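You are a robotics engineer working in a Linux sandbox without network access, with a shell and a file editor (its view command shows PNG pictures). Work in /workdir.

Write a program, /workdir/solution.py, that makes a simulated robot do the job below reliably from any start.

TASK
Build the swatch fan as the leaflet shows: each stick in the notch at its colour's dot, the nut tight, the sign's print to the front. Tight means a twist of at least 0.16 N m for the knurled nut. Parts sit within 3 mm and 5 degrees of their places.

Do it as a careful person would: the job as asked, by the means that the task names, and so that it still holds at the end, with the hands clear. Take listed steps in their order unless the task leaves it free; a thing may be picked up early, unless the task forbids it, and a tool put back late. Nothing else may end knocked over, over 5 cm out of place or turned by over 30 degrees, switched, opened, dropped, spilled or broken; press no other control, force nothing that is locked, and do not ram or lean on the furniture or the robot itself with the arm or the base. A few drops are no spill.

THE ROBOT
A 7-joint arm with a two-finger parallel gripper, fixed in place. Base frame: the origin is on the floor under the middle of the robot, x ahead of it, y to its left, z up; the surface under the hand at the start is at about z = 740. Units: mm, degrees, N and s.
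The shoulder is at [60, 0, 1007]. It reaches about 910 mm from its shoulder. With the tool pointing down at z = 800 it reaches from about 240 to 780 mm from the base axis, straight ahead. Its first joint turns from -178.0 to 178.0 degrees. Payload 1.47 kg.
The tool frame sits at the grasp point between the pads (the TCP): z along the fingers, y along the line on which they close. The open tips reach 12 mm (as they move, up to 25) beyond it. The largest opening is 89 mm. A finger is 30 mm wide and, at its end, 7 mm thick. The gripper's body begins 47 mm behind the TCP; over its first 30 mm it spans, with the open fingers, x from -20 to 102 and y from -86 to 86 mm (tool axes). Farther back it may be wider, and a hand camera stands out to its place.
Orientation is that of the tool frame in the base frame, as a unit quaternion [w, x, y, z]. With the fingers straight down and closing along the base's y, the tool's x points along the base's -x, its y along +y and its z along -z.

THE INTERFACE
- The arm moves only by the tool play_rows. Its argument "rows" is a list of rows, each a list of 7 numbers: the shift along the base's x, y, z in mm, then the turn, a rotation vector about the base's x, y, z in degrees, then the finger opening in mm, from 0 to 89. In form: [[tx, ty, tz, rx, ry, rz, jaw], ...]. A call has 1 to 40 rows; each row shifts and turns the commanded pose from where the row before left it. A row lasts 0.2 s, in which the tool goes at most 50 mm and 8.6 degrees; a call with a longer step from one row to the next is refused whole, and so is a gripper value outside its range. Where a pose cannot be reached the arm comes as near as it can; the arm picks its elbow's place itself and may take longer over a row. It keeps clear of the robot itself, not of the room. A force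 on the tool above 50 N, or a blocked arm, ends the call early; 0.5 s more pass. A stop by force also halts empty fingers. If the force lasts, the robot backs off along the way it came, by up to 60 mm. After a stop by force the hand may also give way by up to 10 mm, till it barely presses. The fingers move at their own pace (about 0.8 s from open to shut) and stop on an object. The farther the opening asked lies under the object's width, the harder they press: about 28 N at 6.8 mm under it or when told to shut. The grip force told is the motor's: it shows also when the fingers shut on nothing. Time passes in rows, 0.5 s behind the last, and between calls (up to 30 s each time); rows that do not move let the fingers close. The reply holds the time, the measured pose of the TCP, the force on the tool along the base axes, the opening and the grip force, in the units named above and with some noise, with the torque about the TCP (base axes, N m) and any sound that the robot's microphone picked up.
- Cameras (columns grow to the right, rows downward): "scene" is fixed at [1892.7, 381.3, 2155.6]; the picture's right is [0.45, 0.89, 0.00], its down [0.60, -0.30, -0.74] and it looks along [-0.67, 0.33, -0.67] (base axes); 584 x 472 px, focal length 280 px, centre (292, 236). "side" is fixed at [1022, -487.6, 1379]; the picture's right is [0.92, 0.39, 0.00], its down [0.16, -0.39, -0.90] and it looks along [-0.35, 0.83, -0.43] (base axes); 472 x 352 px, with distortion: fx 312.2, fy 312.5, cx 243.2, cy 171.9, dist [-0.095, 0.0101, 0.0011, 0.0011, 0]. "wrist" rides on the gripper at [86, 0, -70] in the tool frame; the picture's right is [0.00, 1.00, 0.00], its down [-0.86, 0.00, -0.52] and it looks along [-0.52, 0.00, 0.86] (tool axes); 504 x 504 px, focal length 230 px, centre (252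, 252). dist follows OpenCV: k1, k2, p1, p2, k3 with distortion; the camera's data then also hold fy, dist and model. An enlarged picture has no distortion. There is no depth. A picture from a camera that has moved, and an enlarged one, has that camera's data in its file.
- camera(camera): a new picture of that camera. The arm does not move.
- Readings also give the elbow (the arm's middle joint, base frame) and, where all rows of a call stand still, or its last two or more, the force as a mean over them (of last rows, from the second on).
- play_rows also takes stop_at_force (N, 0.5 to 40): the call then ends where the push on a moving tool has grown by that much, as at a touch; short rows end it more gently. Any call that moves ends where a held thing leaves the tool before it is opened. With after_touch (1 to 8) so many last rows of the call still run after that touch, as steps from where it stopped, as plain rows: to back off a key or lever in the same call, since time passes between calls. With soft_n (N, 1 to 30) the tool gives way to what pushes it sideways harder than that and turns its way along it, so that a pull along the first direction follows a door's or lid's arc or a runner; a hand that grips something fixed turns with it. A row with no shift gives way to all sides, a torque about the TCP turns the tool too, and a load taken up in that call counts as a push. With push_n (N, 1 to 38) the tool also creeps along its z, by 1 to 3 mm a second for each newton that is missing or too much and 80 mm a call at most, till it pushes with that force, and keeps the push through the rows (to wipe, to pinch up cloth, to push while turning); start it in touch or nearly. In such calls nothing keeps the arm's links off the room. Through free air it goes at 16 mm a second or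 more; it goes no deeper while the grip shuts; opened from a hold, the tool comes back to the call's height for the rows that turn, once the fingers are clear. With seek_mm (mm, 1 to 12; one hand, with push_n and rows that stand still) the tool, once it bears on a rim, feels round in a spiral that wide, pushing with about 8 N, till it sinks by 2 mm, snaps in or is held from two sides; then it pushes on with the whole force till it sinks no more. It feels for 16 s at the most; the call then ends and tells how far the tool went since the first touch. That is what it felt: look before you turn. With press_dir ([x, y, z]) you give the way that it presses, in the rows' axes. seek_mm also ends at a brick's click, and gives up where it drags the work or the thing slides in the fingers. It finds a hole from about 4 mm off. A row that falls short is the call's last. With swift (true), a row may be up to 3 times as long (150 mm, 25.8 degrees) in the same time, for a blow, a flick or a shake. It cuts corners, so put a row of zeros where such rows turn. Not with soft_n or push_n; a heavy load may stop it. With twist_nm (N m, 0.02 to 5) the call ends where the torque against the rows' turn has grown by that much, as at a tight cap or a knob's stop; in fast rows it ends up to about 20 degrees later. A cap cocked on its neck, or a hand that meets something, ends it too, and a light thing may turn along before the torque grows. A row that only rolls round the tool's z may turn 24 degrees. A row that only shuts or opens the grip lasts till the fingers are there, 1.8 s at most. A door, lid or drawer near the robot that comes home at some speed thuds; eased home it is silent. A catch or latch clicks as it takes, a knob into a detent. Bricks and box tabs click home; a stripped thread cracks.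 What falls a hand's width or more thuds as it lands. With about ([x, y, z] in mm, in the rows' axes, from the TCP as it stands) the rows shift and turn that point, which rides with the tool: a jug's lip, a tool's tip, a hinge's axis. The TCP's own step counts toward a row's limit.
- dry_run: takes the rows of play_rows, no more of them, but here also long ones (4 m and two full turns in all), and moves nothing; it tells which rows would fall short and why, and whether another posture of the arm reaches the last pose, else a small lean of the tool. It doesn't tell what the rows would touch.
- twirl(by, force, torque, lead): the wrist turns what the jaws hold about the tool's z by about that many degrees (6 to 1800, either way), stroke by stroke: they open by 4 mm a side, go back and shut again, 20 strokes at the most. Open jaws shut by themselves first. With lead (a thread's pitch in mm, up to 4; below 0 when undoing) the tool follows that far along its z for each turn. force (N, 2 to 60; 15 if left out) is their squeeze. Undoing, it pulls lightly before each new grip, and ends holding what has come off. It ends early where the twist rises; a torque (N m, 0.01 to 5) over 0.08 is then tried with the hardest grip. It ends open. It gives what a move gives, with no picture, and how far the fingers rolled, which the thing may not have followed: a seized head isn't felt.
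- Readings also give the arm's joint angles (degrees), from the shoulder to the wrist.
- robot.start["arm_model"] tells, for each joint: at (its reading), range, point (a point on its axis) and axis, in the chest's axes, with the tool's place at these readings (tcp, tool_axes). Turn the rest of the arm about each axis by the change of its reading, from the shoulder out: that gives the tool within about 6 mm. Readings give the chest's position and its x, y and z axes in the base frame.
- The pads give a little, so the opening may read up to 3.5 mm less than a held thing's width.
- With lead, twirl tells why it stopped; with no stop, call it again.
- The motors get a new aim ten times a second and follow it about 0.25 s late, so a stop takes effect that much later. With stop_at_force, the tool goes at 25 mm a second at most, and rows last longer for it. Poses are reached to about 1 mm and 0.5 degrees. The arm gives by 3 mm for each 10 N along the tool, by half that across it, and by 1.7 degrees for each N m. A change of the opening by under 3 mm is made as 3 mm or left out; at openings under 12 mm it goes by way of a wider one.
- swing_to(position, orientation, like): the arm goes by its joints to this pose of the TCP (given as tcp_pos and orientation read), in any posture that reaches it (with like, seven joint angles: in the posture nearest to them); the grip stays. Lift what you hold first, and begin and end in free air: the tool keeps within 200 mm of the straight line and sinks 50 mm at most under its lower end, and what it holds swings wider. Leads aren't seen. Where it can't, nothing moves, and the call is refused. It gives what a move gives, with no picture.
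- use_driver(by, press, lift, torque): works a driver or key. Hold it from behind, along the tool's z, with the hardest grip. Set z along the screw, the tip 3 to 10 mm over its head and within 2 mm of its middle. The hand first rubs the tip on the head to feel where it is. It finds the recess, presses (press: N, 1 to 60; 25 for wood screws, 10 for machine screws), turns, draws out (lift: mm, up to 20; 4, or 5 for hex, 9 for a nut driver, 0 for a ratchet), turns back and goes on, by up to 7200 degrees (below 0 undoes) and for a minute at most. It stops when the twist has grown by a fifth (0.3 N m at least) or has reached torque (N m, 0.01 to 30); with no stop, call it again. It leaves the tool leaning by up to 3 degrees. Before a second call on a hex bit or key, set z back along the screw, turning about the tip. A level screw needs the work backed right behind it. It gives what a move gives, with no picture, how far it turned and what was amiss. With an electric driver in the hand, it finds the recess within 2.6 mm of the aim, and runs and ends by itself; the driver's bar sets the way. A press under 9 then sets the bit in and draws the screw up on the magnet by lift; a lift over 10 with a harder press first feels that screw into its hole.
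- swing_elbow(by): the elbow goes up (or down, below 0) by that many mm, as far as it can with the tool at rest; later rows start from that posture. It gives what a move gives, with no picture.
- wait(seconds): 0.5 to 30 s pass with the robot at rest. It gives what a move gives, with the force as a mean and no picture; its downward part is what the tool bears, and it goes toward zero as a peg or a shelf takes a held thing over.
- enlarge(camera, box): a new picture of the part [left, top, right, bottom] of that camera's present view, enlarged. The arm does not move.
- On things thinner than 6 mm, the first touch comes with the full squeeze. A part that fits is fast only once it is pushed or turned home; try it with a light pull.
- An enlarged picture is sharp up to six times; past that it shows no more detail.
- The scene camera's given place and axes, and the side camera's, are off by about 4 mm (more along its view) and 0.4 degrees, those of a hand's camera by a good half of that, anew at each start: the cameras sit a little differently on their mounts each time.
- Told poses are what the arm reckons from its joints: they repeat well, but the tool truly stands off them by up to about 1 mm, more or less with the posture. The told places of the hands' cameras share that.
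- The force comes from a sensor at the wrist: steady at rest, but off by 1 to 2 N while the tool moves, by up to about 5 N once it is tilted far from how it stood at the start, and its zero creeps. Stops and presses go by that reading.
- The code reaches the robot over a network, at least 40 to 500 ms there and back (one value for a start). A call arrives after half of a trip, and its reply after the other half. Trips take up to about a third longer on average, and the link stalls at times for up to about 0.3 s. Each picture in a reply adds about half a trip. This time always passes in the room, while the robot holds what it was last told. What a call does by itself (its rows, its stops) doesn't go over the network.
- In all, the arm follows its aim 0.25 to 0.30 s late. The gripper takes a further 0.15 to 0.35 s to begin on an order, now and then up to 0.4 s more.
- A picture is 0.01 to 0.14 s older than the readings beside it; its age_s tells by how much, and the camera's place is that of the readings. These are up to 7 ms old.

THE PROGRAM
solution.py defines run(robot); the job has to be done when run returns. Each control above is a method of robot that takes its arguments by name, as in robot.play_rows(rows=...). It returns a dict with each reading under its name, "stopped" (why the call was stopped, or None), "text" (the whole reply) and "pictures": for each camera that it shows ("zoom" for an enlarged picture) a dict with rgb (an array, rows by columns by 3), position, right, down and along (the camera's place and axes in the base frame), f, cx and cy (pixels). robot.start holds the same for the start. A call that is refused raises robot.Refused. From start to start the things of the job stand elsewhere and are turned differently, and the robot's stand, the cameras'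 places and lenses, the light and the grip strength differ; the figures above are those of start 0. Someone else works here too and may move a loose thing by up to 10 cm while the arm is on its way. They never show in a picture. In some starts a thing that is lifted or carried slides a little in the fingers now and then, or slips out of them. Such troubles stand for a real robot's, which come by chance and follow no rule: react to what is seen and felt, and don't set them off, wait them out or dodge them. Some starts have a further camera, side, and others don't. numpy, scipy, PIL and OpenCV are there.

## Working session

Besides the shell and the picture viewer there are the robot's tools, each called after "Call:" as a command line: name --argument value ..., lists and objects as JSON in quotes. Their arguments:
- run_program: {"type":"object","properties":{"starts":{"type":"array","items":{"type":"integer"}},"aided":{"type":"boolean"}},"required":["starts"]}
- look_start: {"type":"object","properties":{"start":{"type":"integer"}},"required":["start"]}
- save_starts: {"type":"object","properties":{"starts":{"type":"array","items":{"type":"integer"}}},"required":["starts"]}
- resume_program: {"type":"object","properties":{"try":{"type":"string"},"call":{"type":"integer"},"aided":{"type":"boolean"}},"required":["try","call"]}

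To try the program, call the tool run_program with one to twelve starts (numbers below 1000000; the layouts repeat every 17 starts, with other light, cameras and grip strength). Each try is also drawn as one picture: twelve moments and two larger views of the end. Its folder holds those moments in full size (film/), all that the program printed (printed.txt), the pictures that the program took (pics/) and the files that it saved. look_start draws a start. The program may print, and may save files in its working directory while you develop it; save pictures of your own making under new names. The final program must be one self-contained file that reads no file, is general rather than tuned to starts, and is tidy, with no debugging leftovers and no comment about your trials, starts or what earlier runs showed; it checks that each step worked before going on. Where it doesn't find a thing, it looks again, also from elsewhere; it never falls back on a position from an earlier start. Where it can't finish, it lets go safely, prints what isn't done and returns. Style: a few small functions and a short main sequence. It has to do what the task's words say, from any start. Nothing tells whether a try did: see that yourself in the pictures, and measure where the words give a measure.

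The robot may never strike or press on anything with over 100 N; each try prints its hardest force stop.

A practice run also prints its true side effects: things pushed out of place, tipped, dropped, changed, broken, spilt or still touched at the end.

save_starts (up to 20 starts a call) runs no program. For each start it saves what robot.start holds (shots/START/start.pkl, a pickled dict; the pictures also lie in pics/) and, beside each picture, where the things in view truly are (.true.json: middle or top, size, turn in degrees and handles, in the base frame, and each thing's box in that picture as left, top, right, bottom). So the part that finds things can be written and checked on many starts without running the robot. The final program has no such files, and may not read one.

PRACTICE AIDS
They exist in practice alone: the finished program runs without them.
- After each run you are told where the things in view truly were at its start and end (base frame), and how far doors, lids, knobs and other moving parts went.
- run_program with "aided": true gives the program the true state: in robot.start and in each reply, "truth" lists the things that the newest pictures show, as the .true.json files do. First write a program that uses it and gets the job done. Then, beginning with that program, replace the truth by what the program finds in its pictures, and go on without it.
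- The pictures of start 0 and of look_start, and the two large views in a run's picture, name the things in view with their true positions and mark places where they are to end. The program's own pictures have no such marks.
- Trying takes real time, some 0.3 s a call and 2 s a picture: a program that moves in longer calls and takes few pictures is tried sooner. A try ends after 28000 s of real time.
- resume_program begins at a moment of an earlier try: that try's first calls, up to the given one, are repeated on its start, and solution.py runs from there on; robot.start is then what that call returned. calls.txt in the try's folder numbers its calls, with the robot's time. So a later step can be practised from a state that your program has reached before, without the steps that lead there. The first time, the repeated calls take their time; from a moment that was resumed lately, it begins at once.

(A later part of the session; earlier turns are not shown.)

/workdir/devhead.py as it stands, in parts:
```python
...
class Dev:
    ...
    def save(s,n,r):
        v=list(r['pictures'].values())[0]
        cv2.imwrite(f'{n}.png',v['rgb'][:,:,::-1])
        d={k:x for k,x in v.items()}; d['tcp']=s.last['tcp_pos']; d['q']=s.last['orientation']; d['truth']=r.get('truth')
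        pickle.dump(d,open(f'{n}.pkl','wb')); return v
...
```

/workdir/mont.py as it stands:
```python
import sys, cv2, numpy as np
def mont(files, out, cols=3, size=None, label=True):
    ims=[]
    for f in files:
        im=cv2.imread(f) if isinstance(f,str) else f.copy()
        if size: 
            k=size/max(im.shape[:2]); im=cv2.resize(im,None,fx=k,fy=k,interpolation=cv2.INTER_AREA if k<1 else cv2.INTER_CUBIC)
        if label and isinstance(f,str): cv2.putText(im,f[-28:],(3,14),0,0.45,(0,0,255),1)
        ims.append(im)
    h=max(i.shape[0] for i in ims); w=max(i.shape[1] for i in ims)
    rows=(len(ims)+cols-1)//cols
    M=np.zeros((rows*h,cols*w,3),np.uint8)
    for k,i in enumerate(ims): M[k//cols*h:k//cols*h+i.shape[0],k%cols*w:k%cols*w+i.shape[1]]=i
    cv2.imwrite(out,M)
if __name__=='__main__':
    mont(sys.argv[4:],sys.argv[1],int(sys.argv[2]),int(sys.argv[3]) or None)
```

View /workdir/v/a.png

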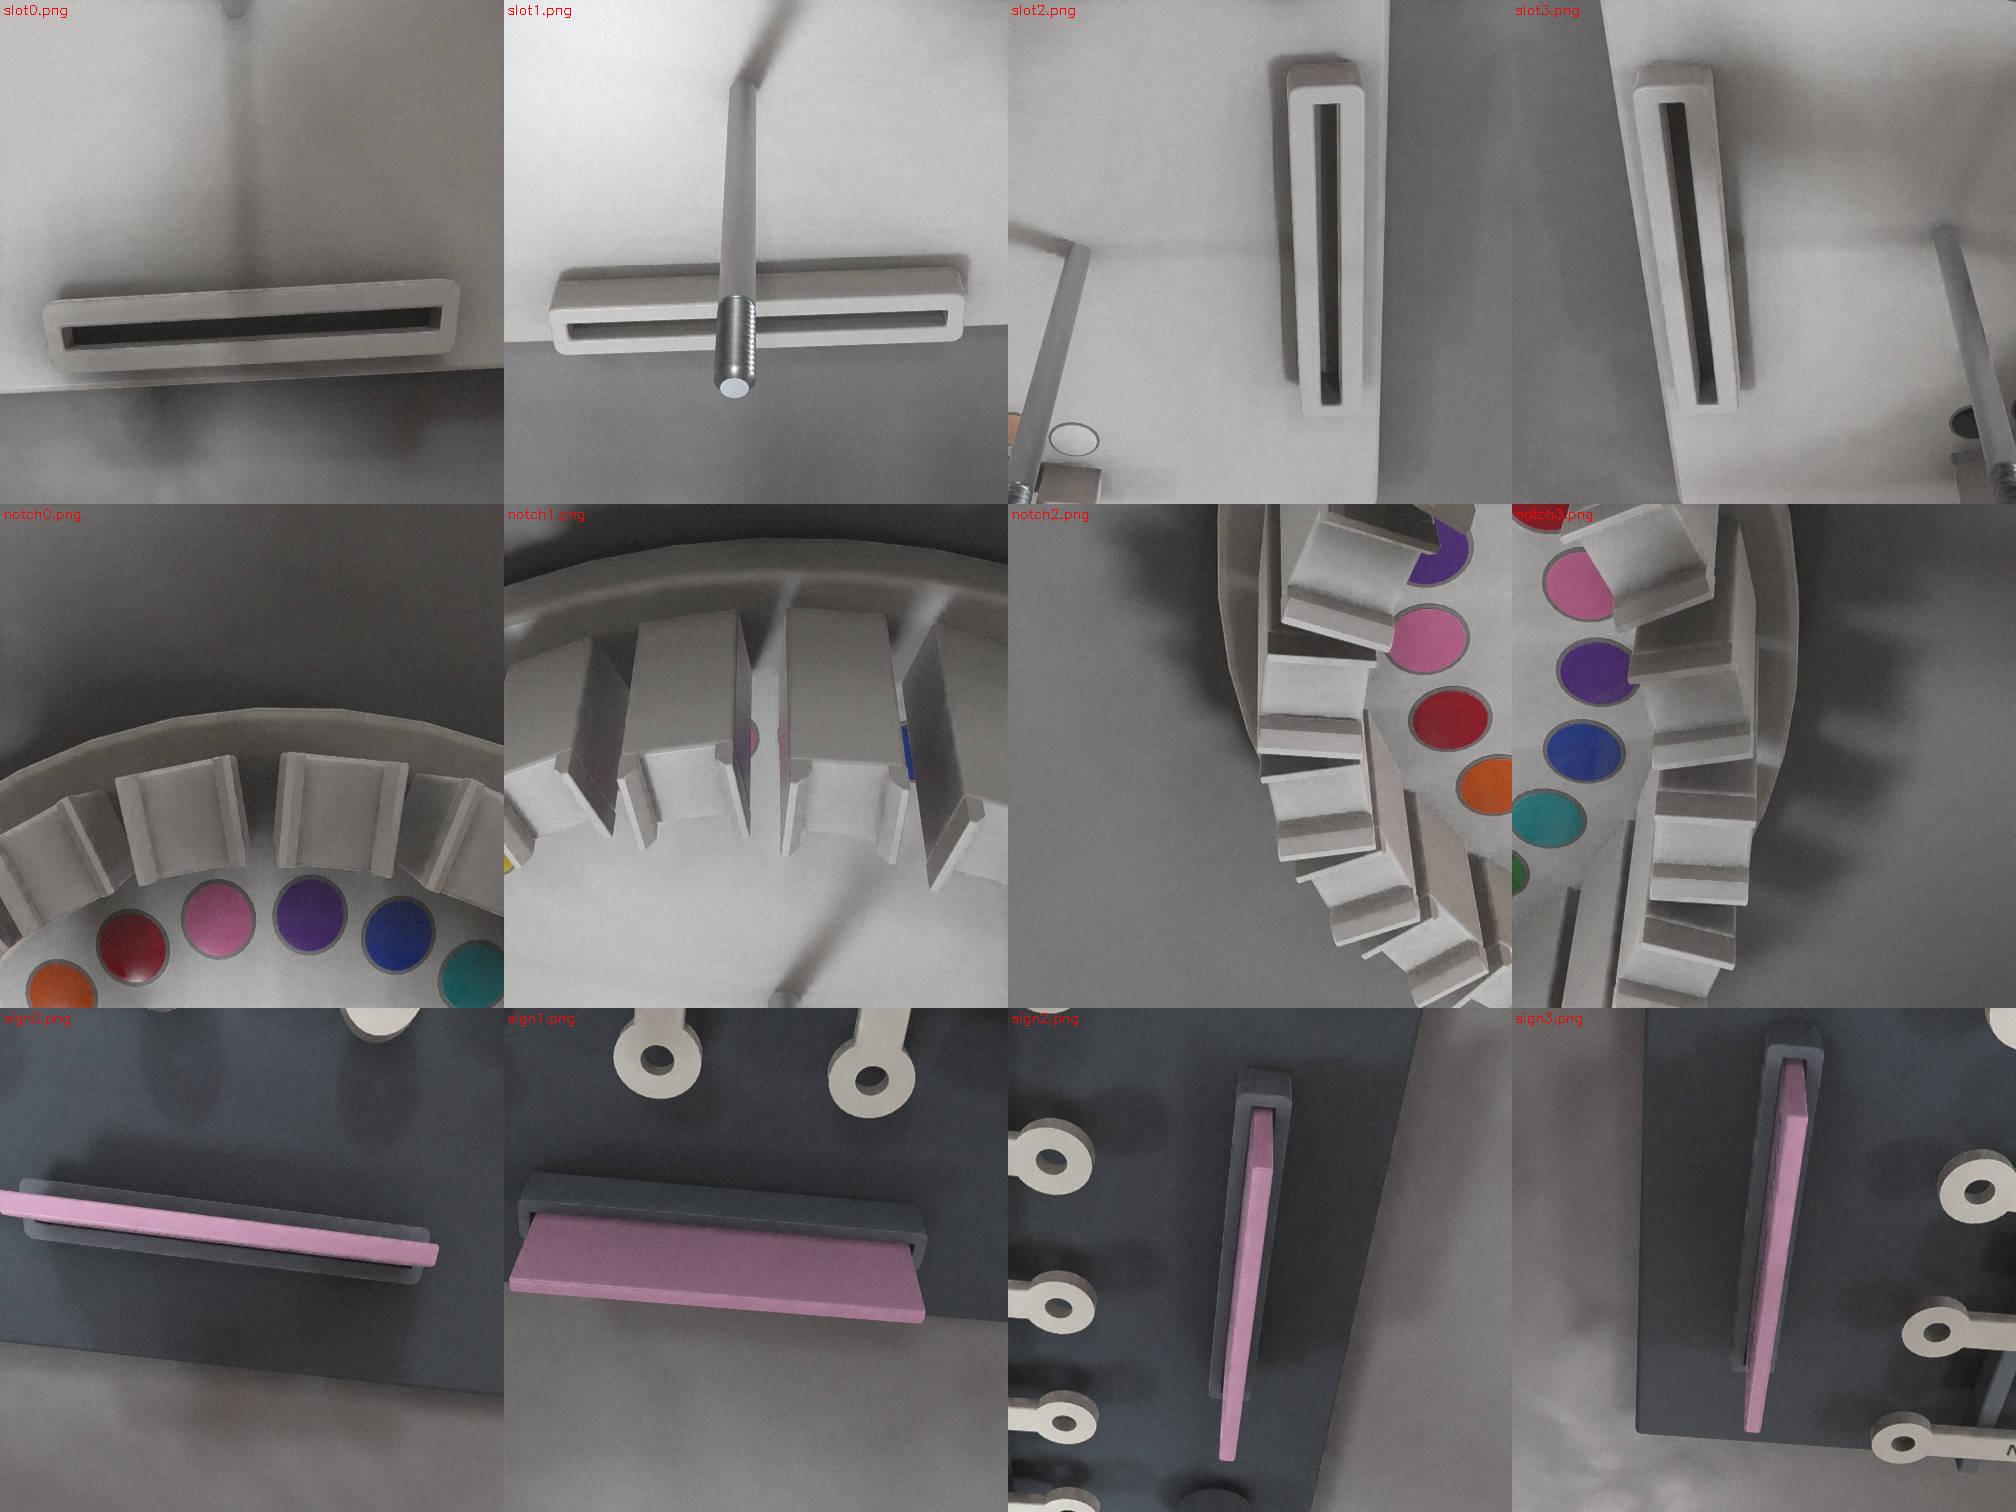

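View /workdir/v/b.png

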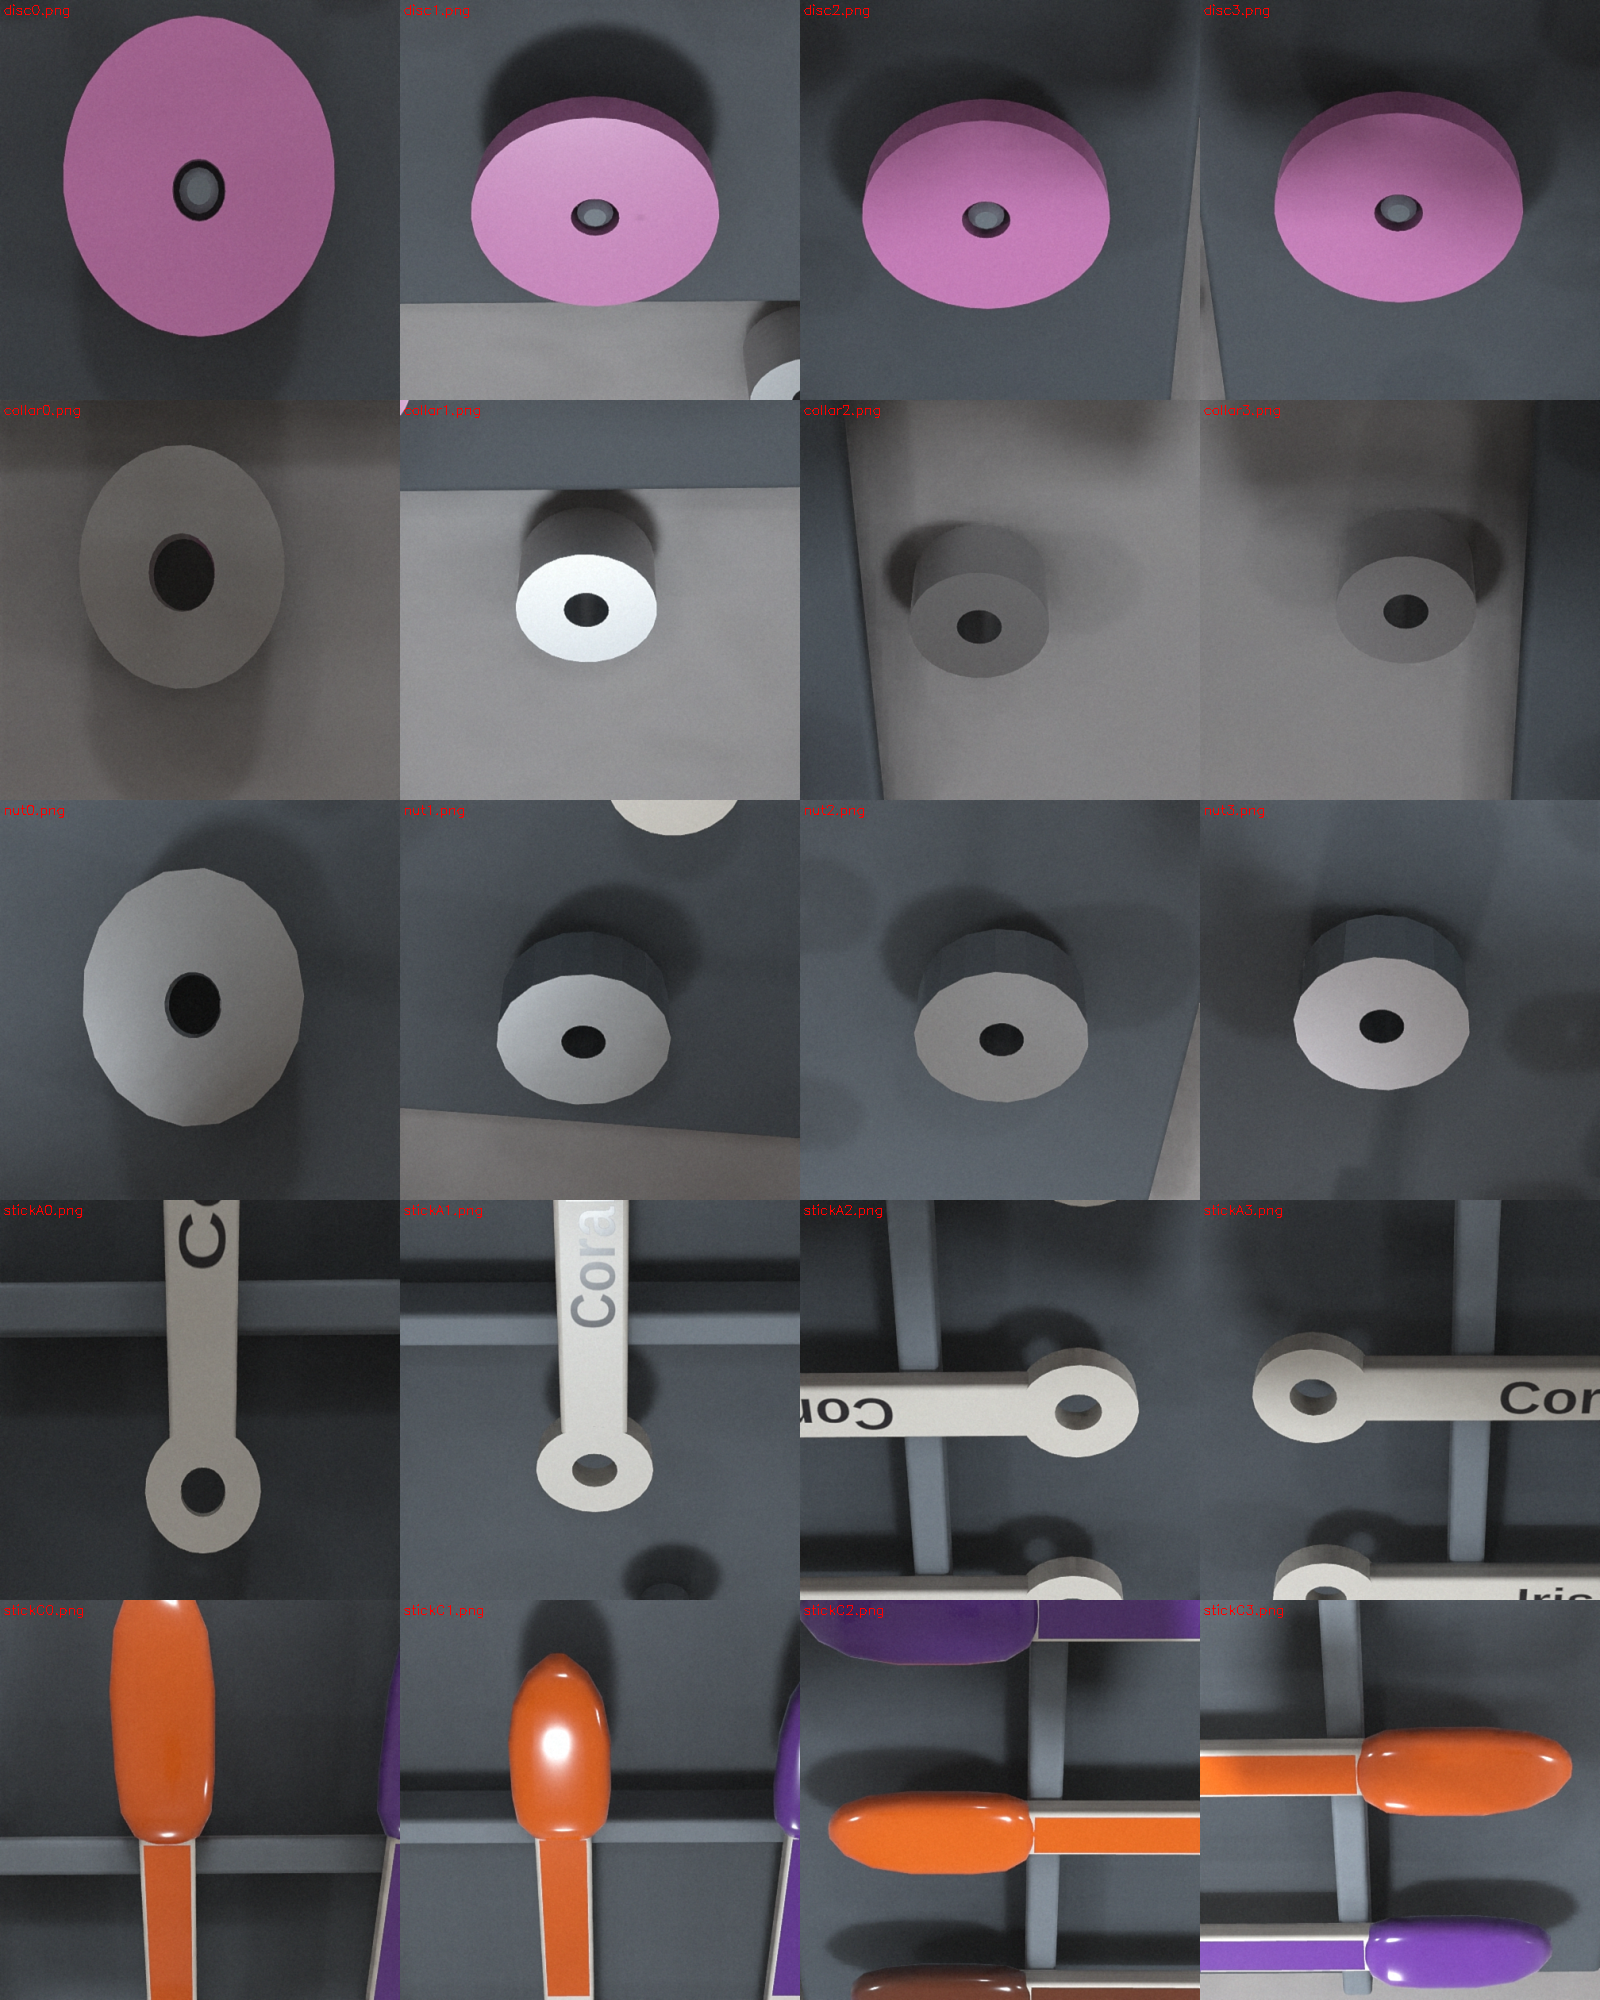

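```bash
cd /workdir && cat > vis.py <<'E'
import numpy as np, cv2, pickle
from scipy.spatial.transform import Rotation as Rot
from scipy.optimize import least_squares
from scipy.ndimage import map_coordinates, gaussian_filter1d
def quat(q): return Rot.from_quat([q[1],q[2],q[3],q[0]])
class Cam:
    def __init__(s,d,fix=None):
        s.d=d; s.rgb=d['rgb']; s.f=d['f']; s.c=np.array([d['cx'],d['cy']])-0.5
        s.R0=Rot.from_matrix(np.array([d['right'],d['down'],d['along']]).T).as_matrix(); s.p0=np.array(d['position'],float)
        s.fix(np.zeros(6) if fix is None else fix)
    def fix(s,x):
        s.p=s.p0+s.R0@x[:3]; s.R=s.R0@Rot.from_rotvec(np.radians(x[3:6])).as_matrix(); return s
    def px(s,X):
        q=(np.asarray(X,float)-s.p)@s.R
        return q[...,:2]/q[...,2:]*s.f+s.c
    def ray(s,uv):
        uv=np.asarray(uv,float); return np.concatenate([(uv-s.c)/s.f,np.ones(uv.shape[:-1]+(1,))],-1)@s.R.T
    def on(s,uv,z):
        r=s.ray(uv); return s.p+r*((z-s.p[2])/r[...,2:])
    def top(s,c,half,res,yaw=0):
        g=np.arange(-half,half+1e-6,res); x,y=np.meshgrid(g,-g); a=np.radians(yaw)
        X=np.stack([c[0]+x*np.cos(a)-y*np.sin(a),c[1]+x*np.sin(a)+y*np.cos(a),np.full_like(x,c[2])],-1)
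        uv=s.px(X).astype(np.float32)
        return cv2.remap(s.rgb,uv[...,0],uv[...,1],cv2.INTER_LINEAR)
def load(f,fix=None): return Cam(pickle.load(open(f,'rb')),fix)
def circle_edges(cam,c,r,reach,n=48,pol=0):
    a=np.arange(n)*2*np.pi/n; u=np.c_[np.cos(a),np.sin(a),0*a]
    step=np.linalg.norm(c-cam.p)/cam.f*0.4; t=np.arange(-reach,reach,step)
    X=c+u[:,None]*(r+t)[None,:,None]; uv=cam.px(X)
    I=np.stack([map_coordinates(cam.rgb[...,k].astype(float),[uv[...,1],uv[...,0]],order=1,mode='nearest') for k in range(3)],-1)
    G=gaussian_filter1d(I,2,axis=1,order=1,mode='nearest'); g=np.linalg.norm(G,axis=2) if pol==0 else pol*G.sum(2)
    k=np.clip(g.argmax(1),1,len(t)-2); i=np.arange(n)
    off=0.5*(g[i,k-1]-g[i,k+1])/np.minimum(g[i,k-1]-2*g[i,k]+g[i,k+1],-1e-6)
    return cam.px(c+u*(r+t[k]+np.clip(off,-1,1)*step)[:,None]),g[i,k]
def fit_circle(cam,c,r,reach,pol=0):
    c=np.array(c,float)
    for rr in (reach,reach/2,max(reach/4,0.3)):
        uv,w=circle_edges(cam,c,r,rr,pol=pol); X=cam.on(uv,c[2])
        s=least_squares(lambda x:np.linalg.norm(X[:,:2]-x[:2],axis=1)-x[2],[c[0],c[1],r],loss='cauchy',f_scale=rr/8)
        c[:2]=s.x[:2]; r=s.x[2]
    return c,r,np.median(abs(s.fun))
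E
cat > m1.py <<'E'
from vis import *
from mont import mont
D='runs/006_start4/'
ims=[load(D+f'cz{y}.pkl').top([450,24,752],110,0.4,-87)[...,::-1] for y in (180,240,300,340,120,60)]
mont(ims,'v/a.png',3)
E
python3 m1.py
```

```text
(no output)
```

View /workdir/v/a.png

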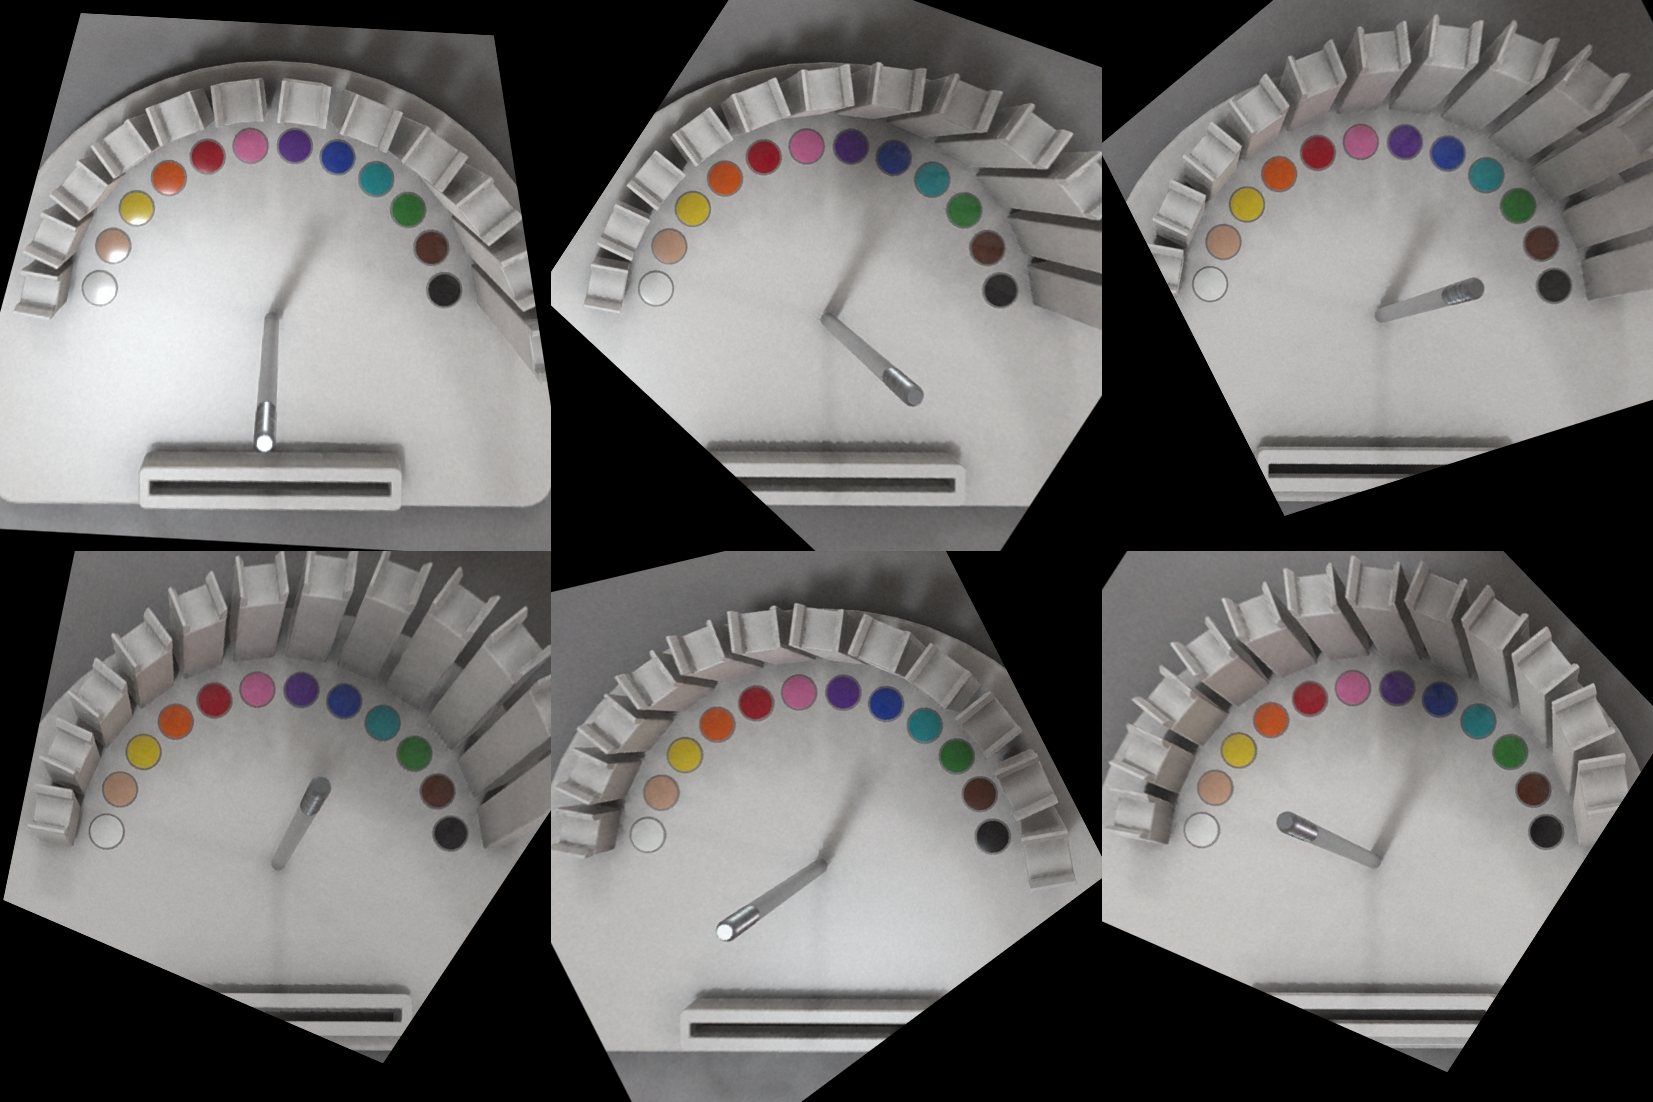

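```bash
cd /workdir && cat > m2.py <<'E'
from vis import *
np.set_printoptions(precision=2,suppress=True,linewidth=150)
D='runs/006_start4/'
ys=(180,240,300,340,120,60,20)
cams=[load(D+f'cz{y}.pkl') for y in ys]
def dots(x,y,z,yaw,R=70,sp=14.8):
    a=np.radians(yaw+90+(5.5-np.arange(12))*sp); return np.c_[x+R*np.cos(a),y+R*np.sin(a),np.full(12,z)]
obs=[]
init={180:(272,316),240:(276,316),300:(280,313),340:(277,309),120:(269,313),60:(272,308),20:(275,308)}
for y,c in zip(ys,cams):
    u,v=init[y]; a=np.radians(-87); dx,dy=(u-275)*.4,(275-v)*.4
    P=dots(450+dx*np.cos(a)-dy*np.sin(a),24+dx*np.sin(a)+dy*np.cos(a),752,-87)
    o=[];rs=[]
    for p in P:
        cc,r,e=fit_circle(c,p,6.8,1.8,pol=1); o.append(c.px(cc)); rs.append(r)
    obs.append(np.array(o)); print(y,np.array(rs))
def f(x):
    P=dots(*x[6:12]); out=[]
    for c,o in zip(cams,obs):
        c.fix(x[:6]); out.append((c.on(o,x[8])-P)[:,:2].ravel())
    Rt=quat(cams[0].d['q'])
    tz=(cams[0].R0@x[:3])[2]
    return np.r_[np.concatenate(out),tz*0.1]
s=least_squares(f,[0,0,0,0,0,0,434,23,752,-87,70,14.8],loss='cauchy',f_scale=0.3)
print(s.x, np.abs(s.fun[:-1]).reshape(7,-1).mean(1))
np.save('fix4.npy',s.x[:6])
for c,o in zip(cams,obs):
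    c.fix(s.x[:6])
    g=least_squares(lambda x:(c.on(o,x[2])-dots(x[0],x[1],x[2],x[3],s.x[10],s.x[11]))[:,:2].ravel(),s.x[6:10],loss='cauchy',f_scale=0.1)
    print(g.x,np.median(abs(g.fun)))
E
python3 m2.py; cd runs/006_start4;  python3 ../../mont.py ../../v/a.png 4 300 cp*.png
```

```text
180 [7.31 7.3  7.3  7.28 7.27 7.28 7.26 6.85 7.27 7.24 6.8  6.52]
240 [7.29 7.28 7.27 7.25 7.26 7.28 7.25 7.26 7.27 7.26 7.17 6.81]
300 [7.27 7.27 7.27 7.26 7.24 7.28 7.2  7.24 7.26 7.24 7.17 7.09]
340 [7.27 7.27 7.27 7.25 7.24 7.29 7.23 7.21 7.26 7.22 7.17 6.58]
120 [7.35 7.3  7.32 7.27 7.25 7.3  7.27 7.27 7.27 7.25 6.85 6.41]
60 [7.35 7.31 7.33 7.26 7.25 7.29 7.23 7.25 7.25 7.23 7.23 6.38]
20 [7.33 7.3  7.3  7.28 7.23 7.29 7.23 7.23 7.26 7.23 7.23 6.67]
[  1.38  12.33   7.27  -0.07  -0.08  -0.19 437.06  23.57 799.12 -87.15  56.75  14.53] [0.07 0.03 0.07 0.08 0.07 0.03 0.05]
[437.14  23.52 799.42 -87.13] 0.02404777957711346
[437.05  23.54 798.92 -87.14] 0.009545551967107713
[437.12  23.39 798.87 -87.15] 0.015298437427816225
[437.21  23.66 798.74 -87.15] 0.01044678471407856
[437.07  23.47 799.59 -87.16] 0.018309119802683682
[437.04  23.61 799.06 -87.21] 0.011168557943536328
[437.07  23.57 799.12 -87.18] 0.0152645634690316
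```

View /workdir/v/a.png

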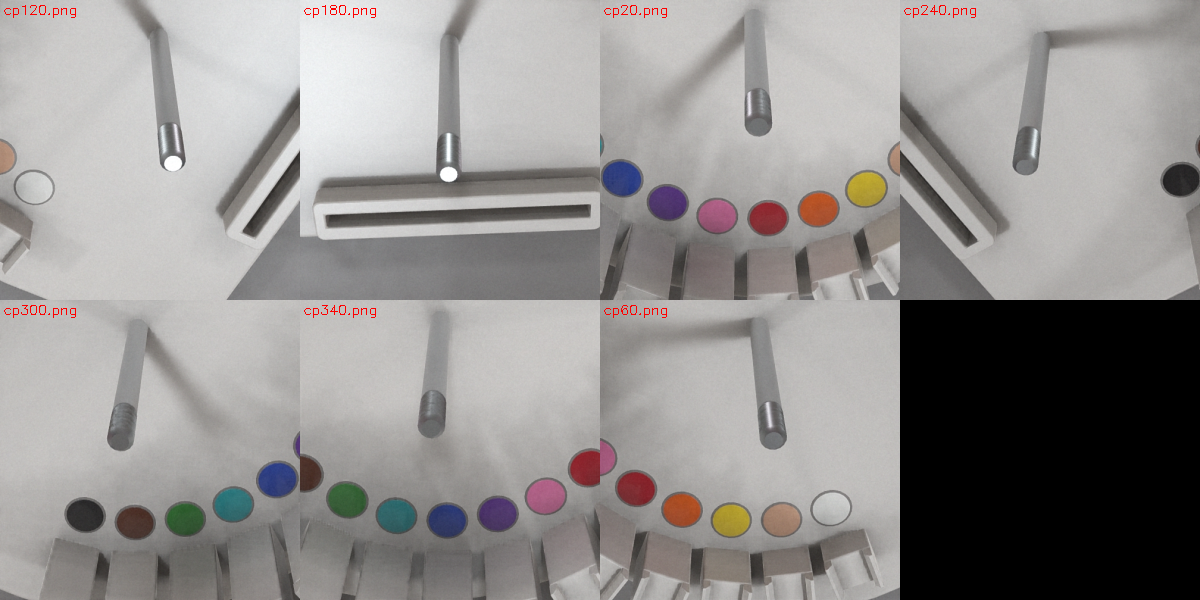

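```bash
cd /workdir && cat > m2.py <<'E'
from vis import *
np.set_printoptions(precision=2,suppress=True,linewidth=150)
D='runs/006_start4/'
names=[(D+f'cz{y}',range(10)) for y in (180,240,300,340,120,60,20)]+[('runs/004_start4/s0a',range(2,10)),('runs/004_start4/s0b',range(0,5)),('runs/004_start4/s1a',[2,3,5,8,9]),('runs/004_start4/s1b',[0,1,2,3]),(D+'notch0',[4,5,6,7])]
cams=[load(n+'.pkl') for n,_ in names]
def dots(x,y,z,yaw,R=70,sp=160/11):
    a=np.radians(yaw+90+(5.5-np.arange(12))*sp); return np.c_[x+R*np.cos(a),y+R*np.sin(a),np.full(12,z)]
x=np.array([1.4,0,0,-.07,-.08,-.19,434,23.5,752,-87.15,70])
for it in range(3):
    obs=[]
    for (n,ids),c in zip(names,cams):
        c.fix(x[:6]); P=dots(*x[6:11])[list(ids)]
        obs.append(np.array([c.px(fit_circle(c,p,7.2,2.5 if it==0 else 1,pol=1)[0]) for p in P]))
    def f(x):
        out=[]
        for c,o,(n,ids) in zip(cams,obs,names):
            c.fix(x[:6]); out.append((c.on(o,x[8])-dots(*x[6:11])[list(ids)])[:,:2].ravel())
        return np.r_[np.concatenate(out),(cams[0].R0@x[:3])[2]*0.05]
    s=least_squares(f,x,loss='cauchy',f_scale=0.3); x=s.x; print(x,np.median(abs(s.fun)), 'tool offs',quat(cams[0].d['q']).inv().apply(cams[0].R0@x[:3]))
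np.save('fix4.npy',x[:6])
for c,o,(n,ids) in zip(cams,obs,names):
    c.fix(s.x[:6])
    g=least_squares(lambda y:(c.on(o,y[2])-dots(y[0],y[1],y[2],y[3],x[10])[list(ids)])[:,:2].ravel(),s.x[6:10],loss='cauchy',f_scale=0.1)
    print(n,g.x,np.median(abs(g.fun)))
def tri(cs,c0,r0,reach,pol=0):
    c=np.array(c0,float)
    for it in range(3):
        F=[fit_circle(k,c,r0,reach,pol) for k in cs]; uv=[k.px(f[0]) for k,f in zip(cs,F)]
        g=least_squares(lambda X:np.concatenate([(k.on(u,X[2])-X)[:2] for k,u in zip(cs,uv)]),c,loss='cauchy',f_scale=0.3); c=g.x
    return c,np.array([f[1] for f in F]),np.abs(g.fun).max()
L=lambda n,ks=range(4):[load(D+f'{n}{k}.pkl',x[:6]) for k in ks]
print('post',tri(L('cp',(180,120,20,240,60)),[434.3,23.5,834],2,1.2,-1))
for n,c,rs in [('washer',[404,269,762],(9,)),('disc',[403,349,762],(18,)),('collar',[351,310,752],(3.5,11)),('nut',[441,-186.5,762],(13,3.3)),('stickA',[450.5,282,761.5],(3.5,9))]:
    for r in rs:
        t=tri(L(n),c,r,2.5 if r==rs[0] else 1); c=t[0]; print(n,t)
    if n in('washer','disc'): print(fit_circle(L(n)[0],c,3.5,0.6,1))
E
python3 m2.py
```

```text
[  1.87  -6.47  10.39   0.1   -0.21   0.07 434.35  23.63 743.04 -87.47  68.91] 0.03985880450088963 tool offs [ 0.14  1.87 12.24]
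[  1.83  -6.08   9.73   0.1   -0.2    0.09 434.35  23.63 743.87 -87.47  68.91] 0.035681124480731796 tool offs [ 0.14  1.82 11.47]
[  1.83  -5.8    9.23   0.09  -0.2    0.09 434.36  23.64 744.44 -87.48  68.9 ] 0.03587339909891796 tool offs [ 0.17  1.82 10.9 ]
runs/006_start4/cz180 [434.46  23.56 744.61 -87.46] 0.007981484808384565
runs/006_start4/cz240 [434.35  23.61 744.37 -87.47] 0.012024785001424121
runs/006_start4/cz300 [434.42  23.5  744.18 -87.48] 0.008731510515190166
runs/006_start4/cz340 [434.47  23.73 744.03 -87.53] 0.01119114723788961
runs/006_start4/cz120 [434.32  23.51 744.86 -87.48] 0.01585496279221843
runs/006_start4/cz60 [434.37  23.66 744.45 -87.51] 0.01745739739916985
runs/006_start4/cz20 [434.38  23.62 744.49 -87.52] 0.01865088149361327
runs/004_start4/s0a [434.4   23.57 744.34 -87.44] 0.004202876302997538
runs/004_start4/s0b [434.35  23.68 744.39 -87.47] 0.00170667333291874
runs/004_start4/s1a [434.11  23.76 744.57 -87.56] 0.15147471846463922
runs/004_start4/s1b [435.04  23.42 744.26 -86.84] 0.09789997320506671
runs/006_start4/notch0 [434.39  23.65 744.66 -87.45] 0.0026132242787504367
post (array([434.89,  22.95, 834.37]), array([2.43, 1.72, 2.12, 1.8 , 2.1 ]), np.float64(0.655327462009005))
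washer (array([403.9 , 268.76, 759.23]), array([8.39, 9.58, 9.34, 9.36]), np.float64(1.2425779506407935))
(array([404.03, 268.64, 759.23]), np.float64(3.206529111921764), np.float64(0.012850735890954201))
disc (array([402.76, 347.88, 761.58]), array([16.5 , 17.41, 18.05, 17.12]), np.float64(1.2945089757657797))
(array([402.77, 348.32, 761.58]), np.float64(3.2195209849179287), np.float64(0.0144672609442269))
collar (array([351.14, 309.99, 749.73]), array([3.32, 3.78, 3.81, 3.72]), np.float64(0.873652107283192))
collar (array([351.11, 309.67, 750.05]), array([10.34, 10.91, 10.85, 10.9 ]), np.float64(0.3357935410044206))
nut (array([ 441.64, -186.98,  760.27]), array([11.76, 14.32, 12.89, 13.67]), np.float64(1.6682404739429444))
nut (array([ 441.89, -187.14,  759.88]), array([3.48, 3.63, 2.88, 3.75]), np.float64(0.6995973196943055))
stickA (array([451.47, 282.04, 764.39]), array([3.14, 3.6 , 3.98, 3.54]), np.float64(1.5267577943472475))
stickA (array([451.83, 281.92, 764.37]), array([8.42, 8.84, 8.72, 9.24]), np.float64(0.5632880002551133))
```

```bash
cd /workdir && sed -i 's/(cams\[0\].R0@x\[:3\])\[2\]\*0.05/(cams[0].R0@x[:3])[2]*3/; s/434,23.5,752,-87.15,70/434.4,23.6,755,-87.47,69/; s/np.array(\[1.4,0,0,-.07,-.08,-.19/np.array([1.8,0,0,.09,-.2,.09/' m2.py && python3 m2.py
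```

```text
[  1.81  -0.09  -0.04   0.15  -0.18   0.04 434.32  23.6  754.73 -87.42  69.03] 0.03912476075970517 tool offs [0.09 1.81 0.01]
[  1.81  -0.09  -0.04   0.15  -0.18   0.04 434.33  23.6  754.73 -87.42  69.03] 0.03740895663457877 tool offs [0.09 1.81 0.01]
[  1.81  -0.09  -0.04   0.15  -0.18   0.04 434.33  23.6  754.73 -87.42  69.03] 0.037403166101000807 tool offs [0.09 1.81 0.01]
runs/006_start4/cz180 [434.44  23.54 754.96 -87.4 ] 0.006183925484908315
runs/006_start4/cz240 [434.34  23.57 754.68 -87.4 ] 0.015592843137184786
runs/006_start4/cz300 [434.43  23.47 754.43 -87.43] 0.01020197999150696
runs/006_start4/cz340 [434.47  23.71 754.31 -87.48] 0.013063216522574805
runs/006_start4/cz120 [434.31  23.5  755.13 -87.42] 0.015188610135453473
runs/006_start4/cz60 [434.35  23.63 754.7  -87.43] 0.019259500216001868
runs/006_start4/cz20 [434.35  23.62 754.78 -87.46] 0.020391538424632927
runs/004_start4/s0a [434.3   23.51 754.76 -87.37] 0.0040012657072452384
runs/004_start4/s0b [434.24  23.64 754.82 -87.42] 0.002196430068980959
runs/004_start4/s1a [434.48  23.56 754.57 -87.41] 0.012933940161122592
runs/004_start4/s1b [434.61  23.73 754.32 -87.49] 0.004884380781682296
runs/006_start4/notch0 [434.35  23.57 755.18 -87.39] 0.0026789613815196844
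post (array([434.54,  23.55, 835.68]), array([2.07, 2.04, 2.43, 2.  , 1.97]), np.float64(0.5117868632994487))
washer (array([404.24, 268.71, 762.6 ]), array([9.01, 9.05, 8.99, 8.99]), np.float64(0.20296237949901297))
(array([404.09, 268.64, 762.6 ]), np.float64(3.4141445024561703), np.float64(0.013548805074344639))
disc (array([402.88, 348.64, 762.79]), array([18.03, 18.01, 17.97, 17.96]), np.float64(0.2210639328480397))
(array([402.9 , 348.41, 762.79]), np.float64(3.4985586799525494), np.float64(0.014770844511641457))
collar (array([351.21, 310.1 , 752.94]), array([3.53, 3.49, 3.51, 3.51]), np.float64(0.21094439377441176))
collar (array([351.2 , 310.1 , 752.93]), array([11.  , 11.04, 10.96, 10.96]), np.float64(0.20625777041396987))
nut (array([ 440.25, -187.66,  760.61]), array([13.22, 13.65, 12.59, 12.63]), np.float64(1.7026019063696083))
nut (array([ 440.68, -187.53,  761.13]), array([3.31, 3.24, 3.14, 2.87]), np.float64(0.6561198991062724))
stickA (array([450.19, 282.11, 762.02]), array([3.51, 3.51, 3.5 , 3.51]), np.float64(0.3663047966561521))
stickA (array([450.21, 282.1 , 762.03]), array([9.03, 9.02, 9.01, 9.  ]), np.float64(0.3567078924359066))
```

```bash
cd /workdir && cat > m3.py <<'E'
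from vis import *
from mont import mont
x=np.load('fix4.npy'); D='runs/006_start4/'
def grid(im,half,res,step=10):
    im=im[...,::-1].copy()
    for v in np.arange(-(half//step)*step,half+1,step):
        k=int(round((v+half)/res)); 
        for w in np.arange(-(half//step)*step,half+1,step):
            j=int(round((w+half)/res)); cv2.circle(im,(k,j),1 if (v or w) else 3,(0,0,255),-1)
    return im
a=np.radians(-87.42); S=lambda u,v,z:[434.35+u*np.cos(a)-v*np.sin(a),23.58+u*np.sin(a)+v*np.cos(a),z+.73]
ims=[grid(load(D+'stickB0.pkl',x).top([450.2-70*np.sin(np.radians(-89)),282.1+70*np.cos(np.radians(-89)),761.8],80,0.25,-89),80,.25)]
ims+=[grid(load(D+'slot0.pkl',x).top(S(0,-60,764),60,0.1875,-87.42),60,.1875),grid(load(D+'slot2.pkl',x).top(S(0,-60,764),60,0.1875,-87.42),60,.1875)]
ims+=[grid(load(D+'cz180.pkl',x).top(S(0,0,754),120,0.375,-87.42),120,.375)]
ims+=[grid(load(D+f'notch{k}.pkl',x).top(S(10,90,790),30,0.09375,-87.42),30,.09375) for k in (0,1)]
mont(ims,'v/a.png',3)
E
python3 m3.py
```

```text
(no output)
```

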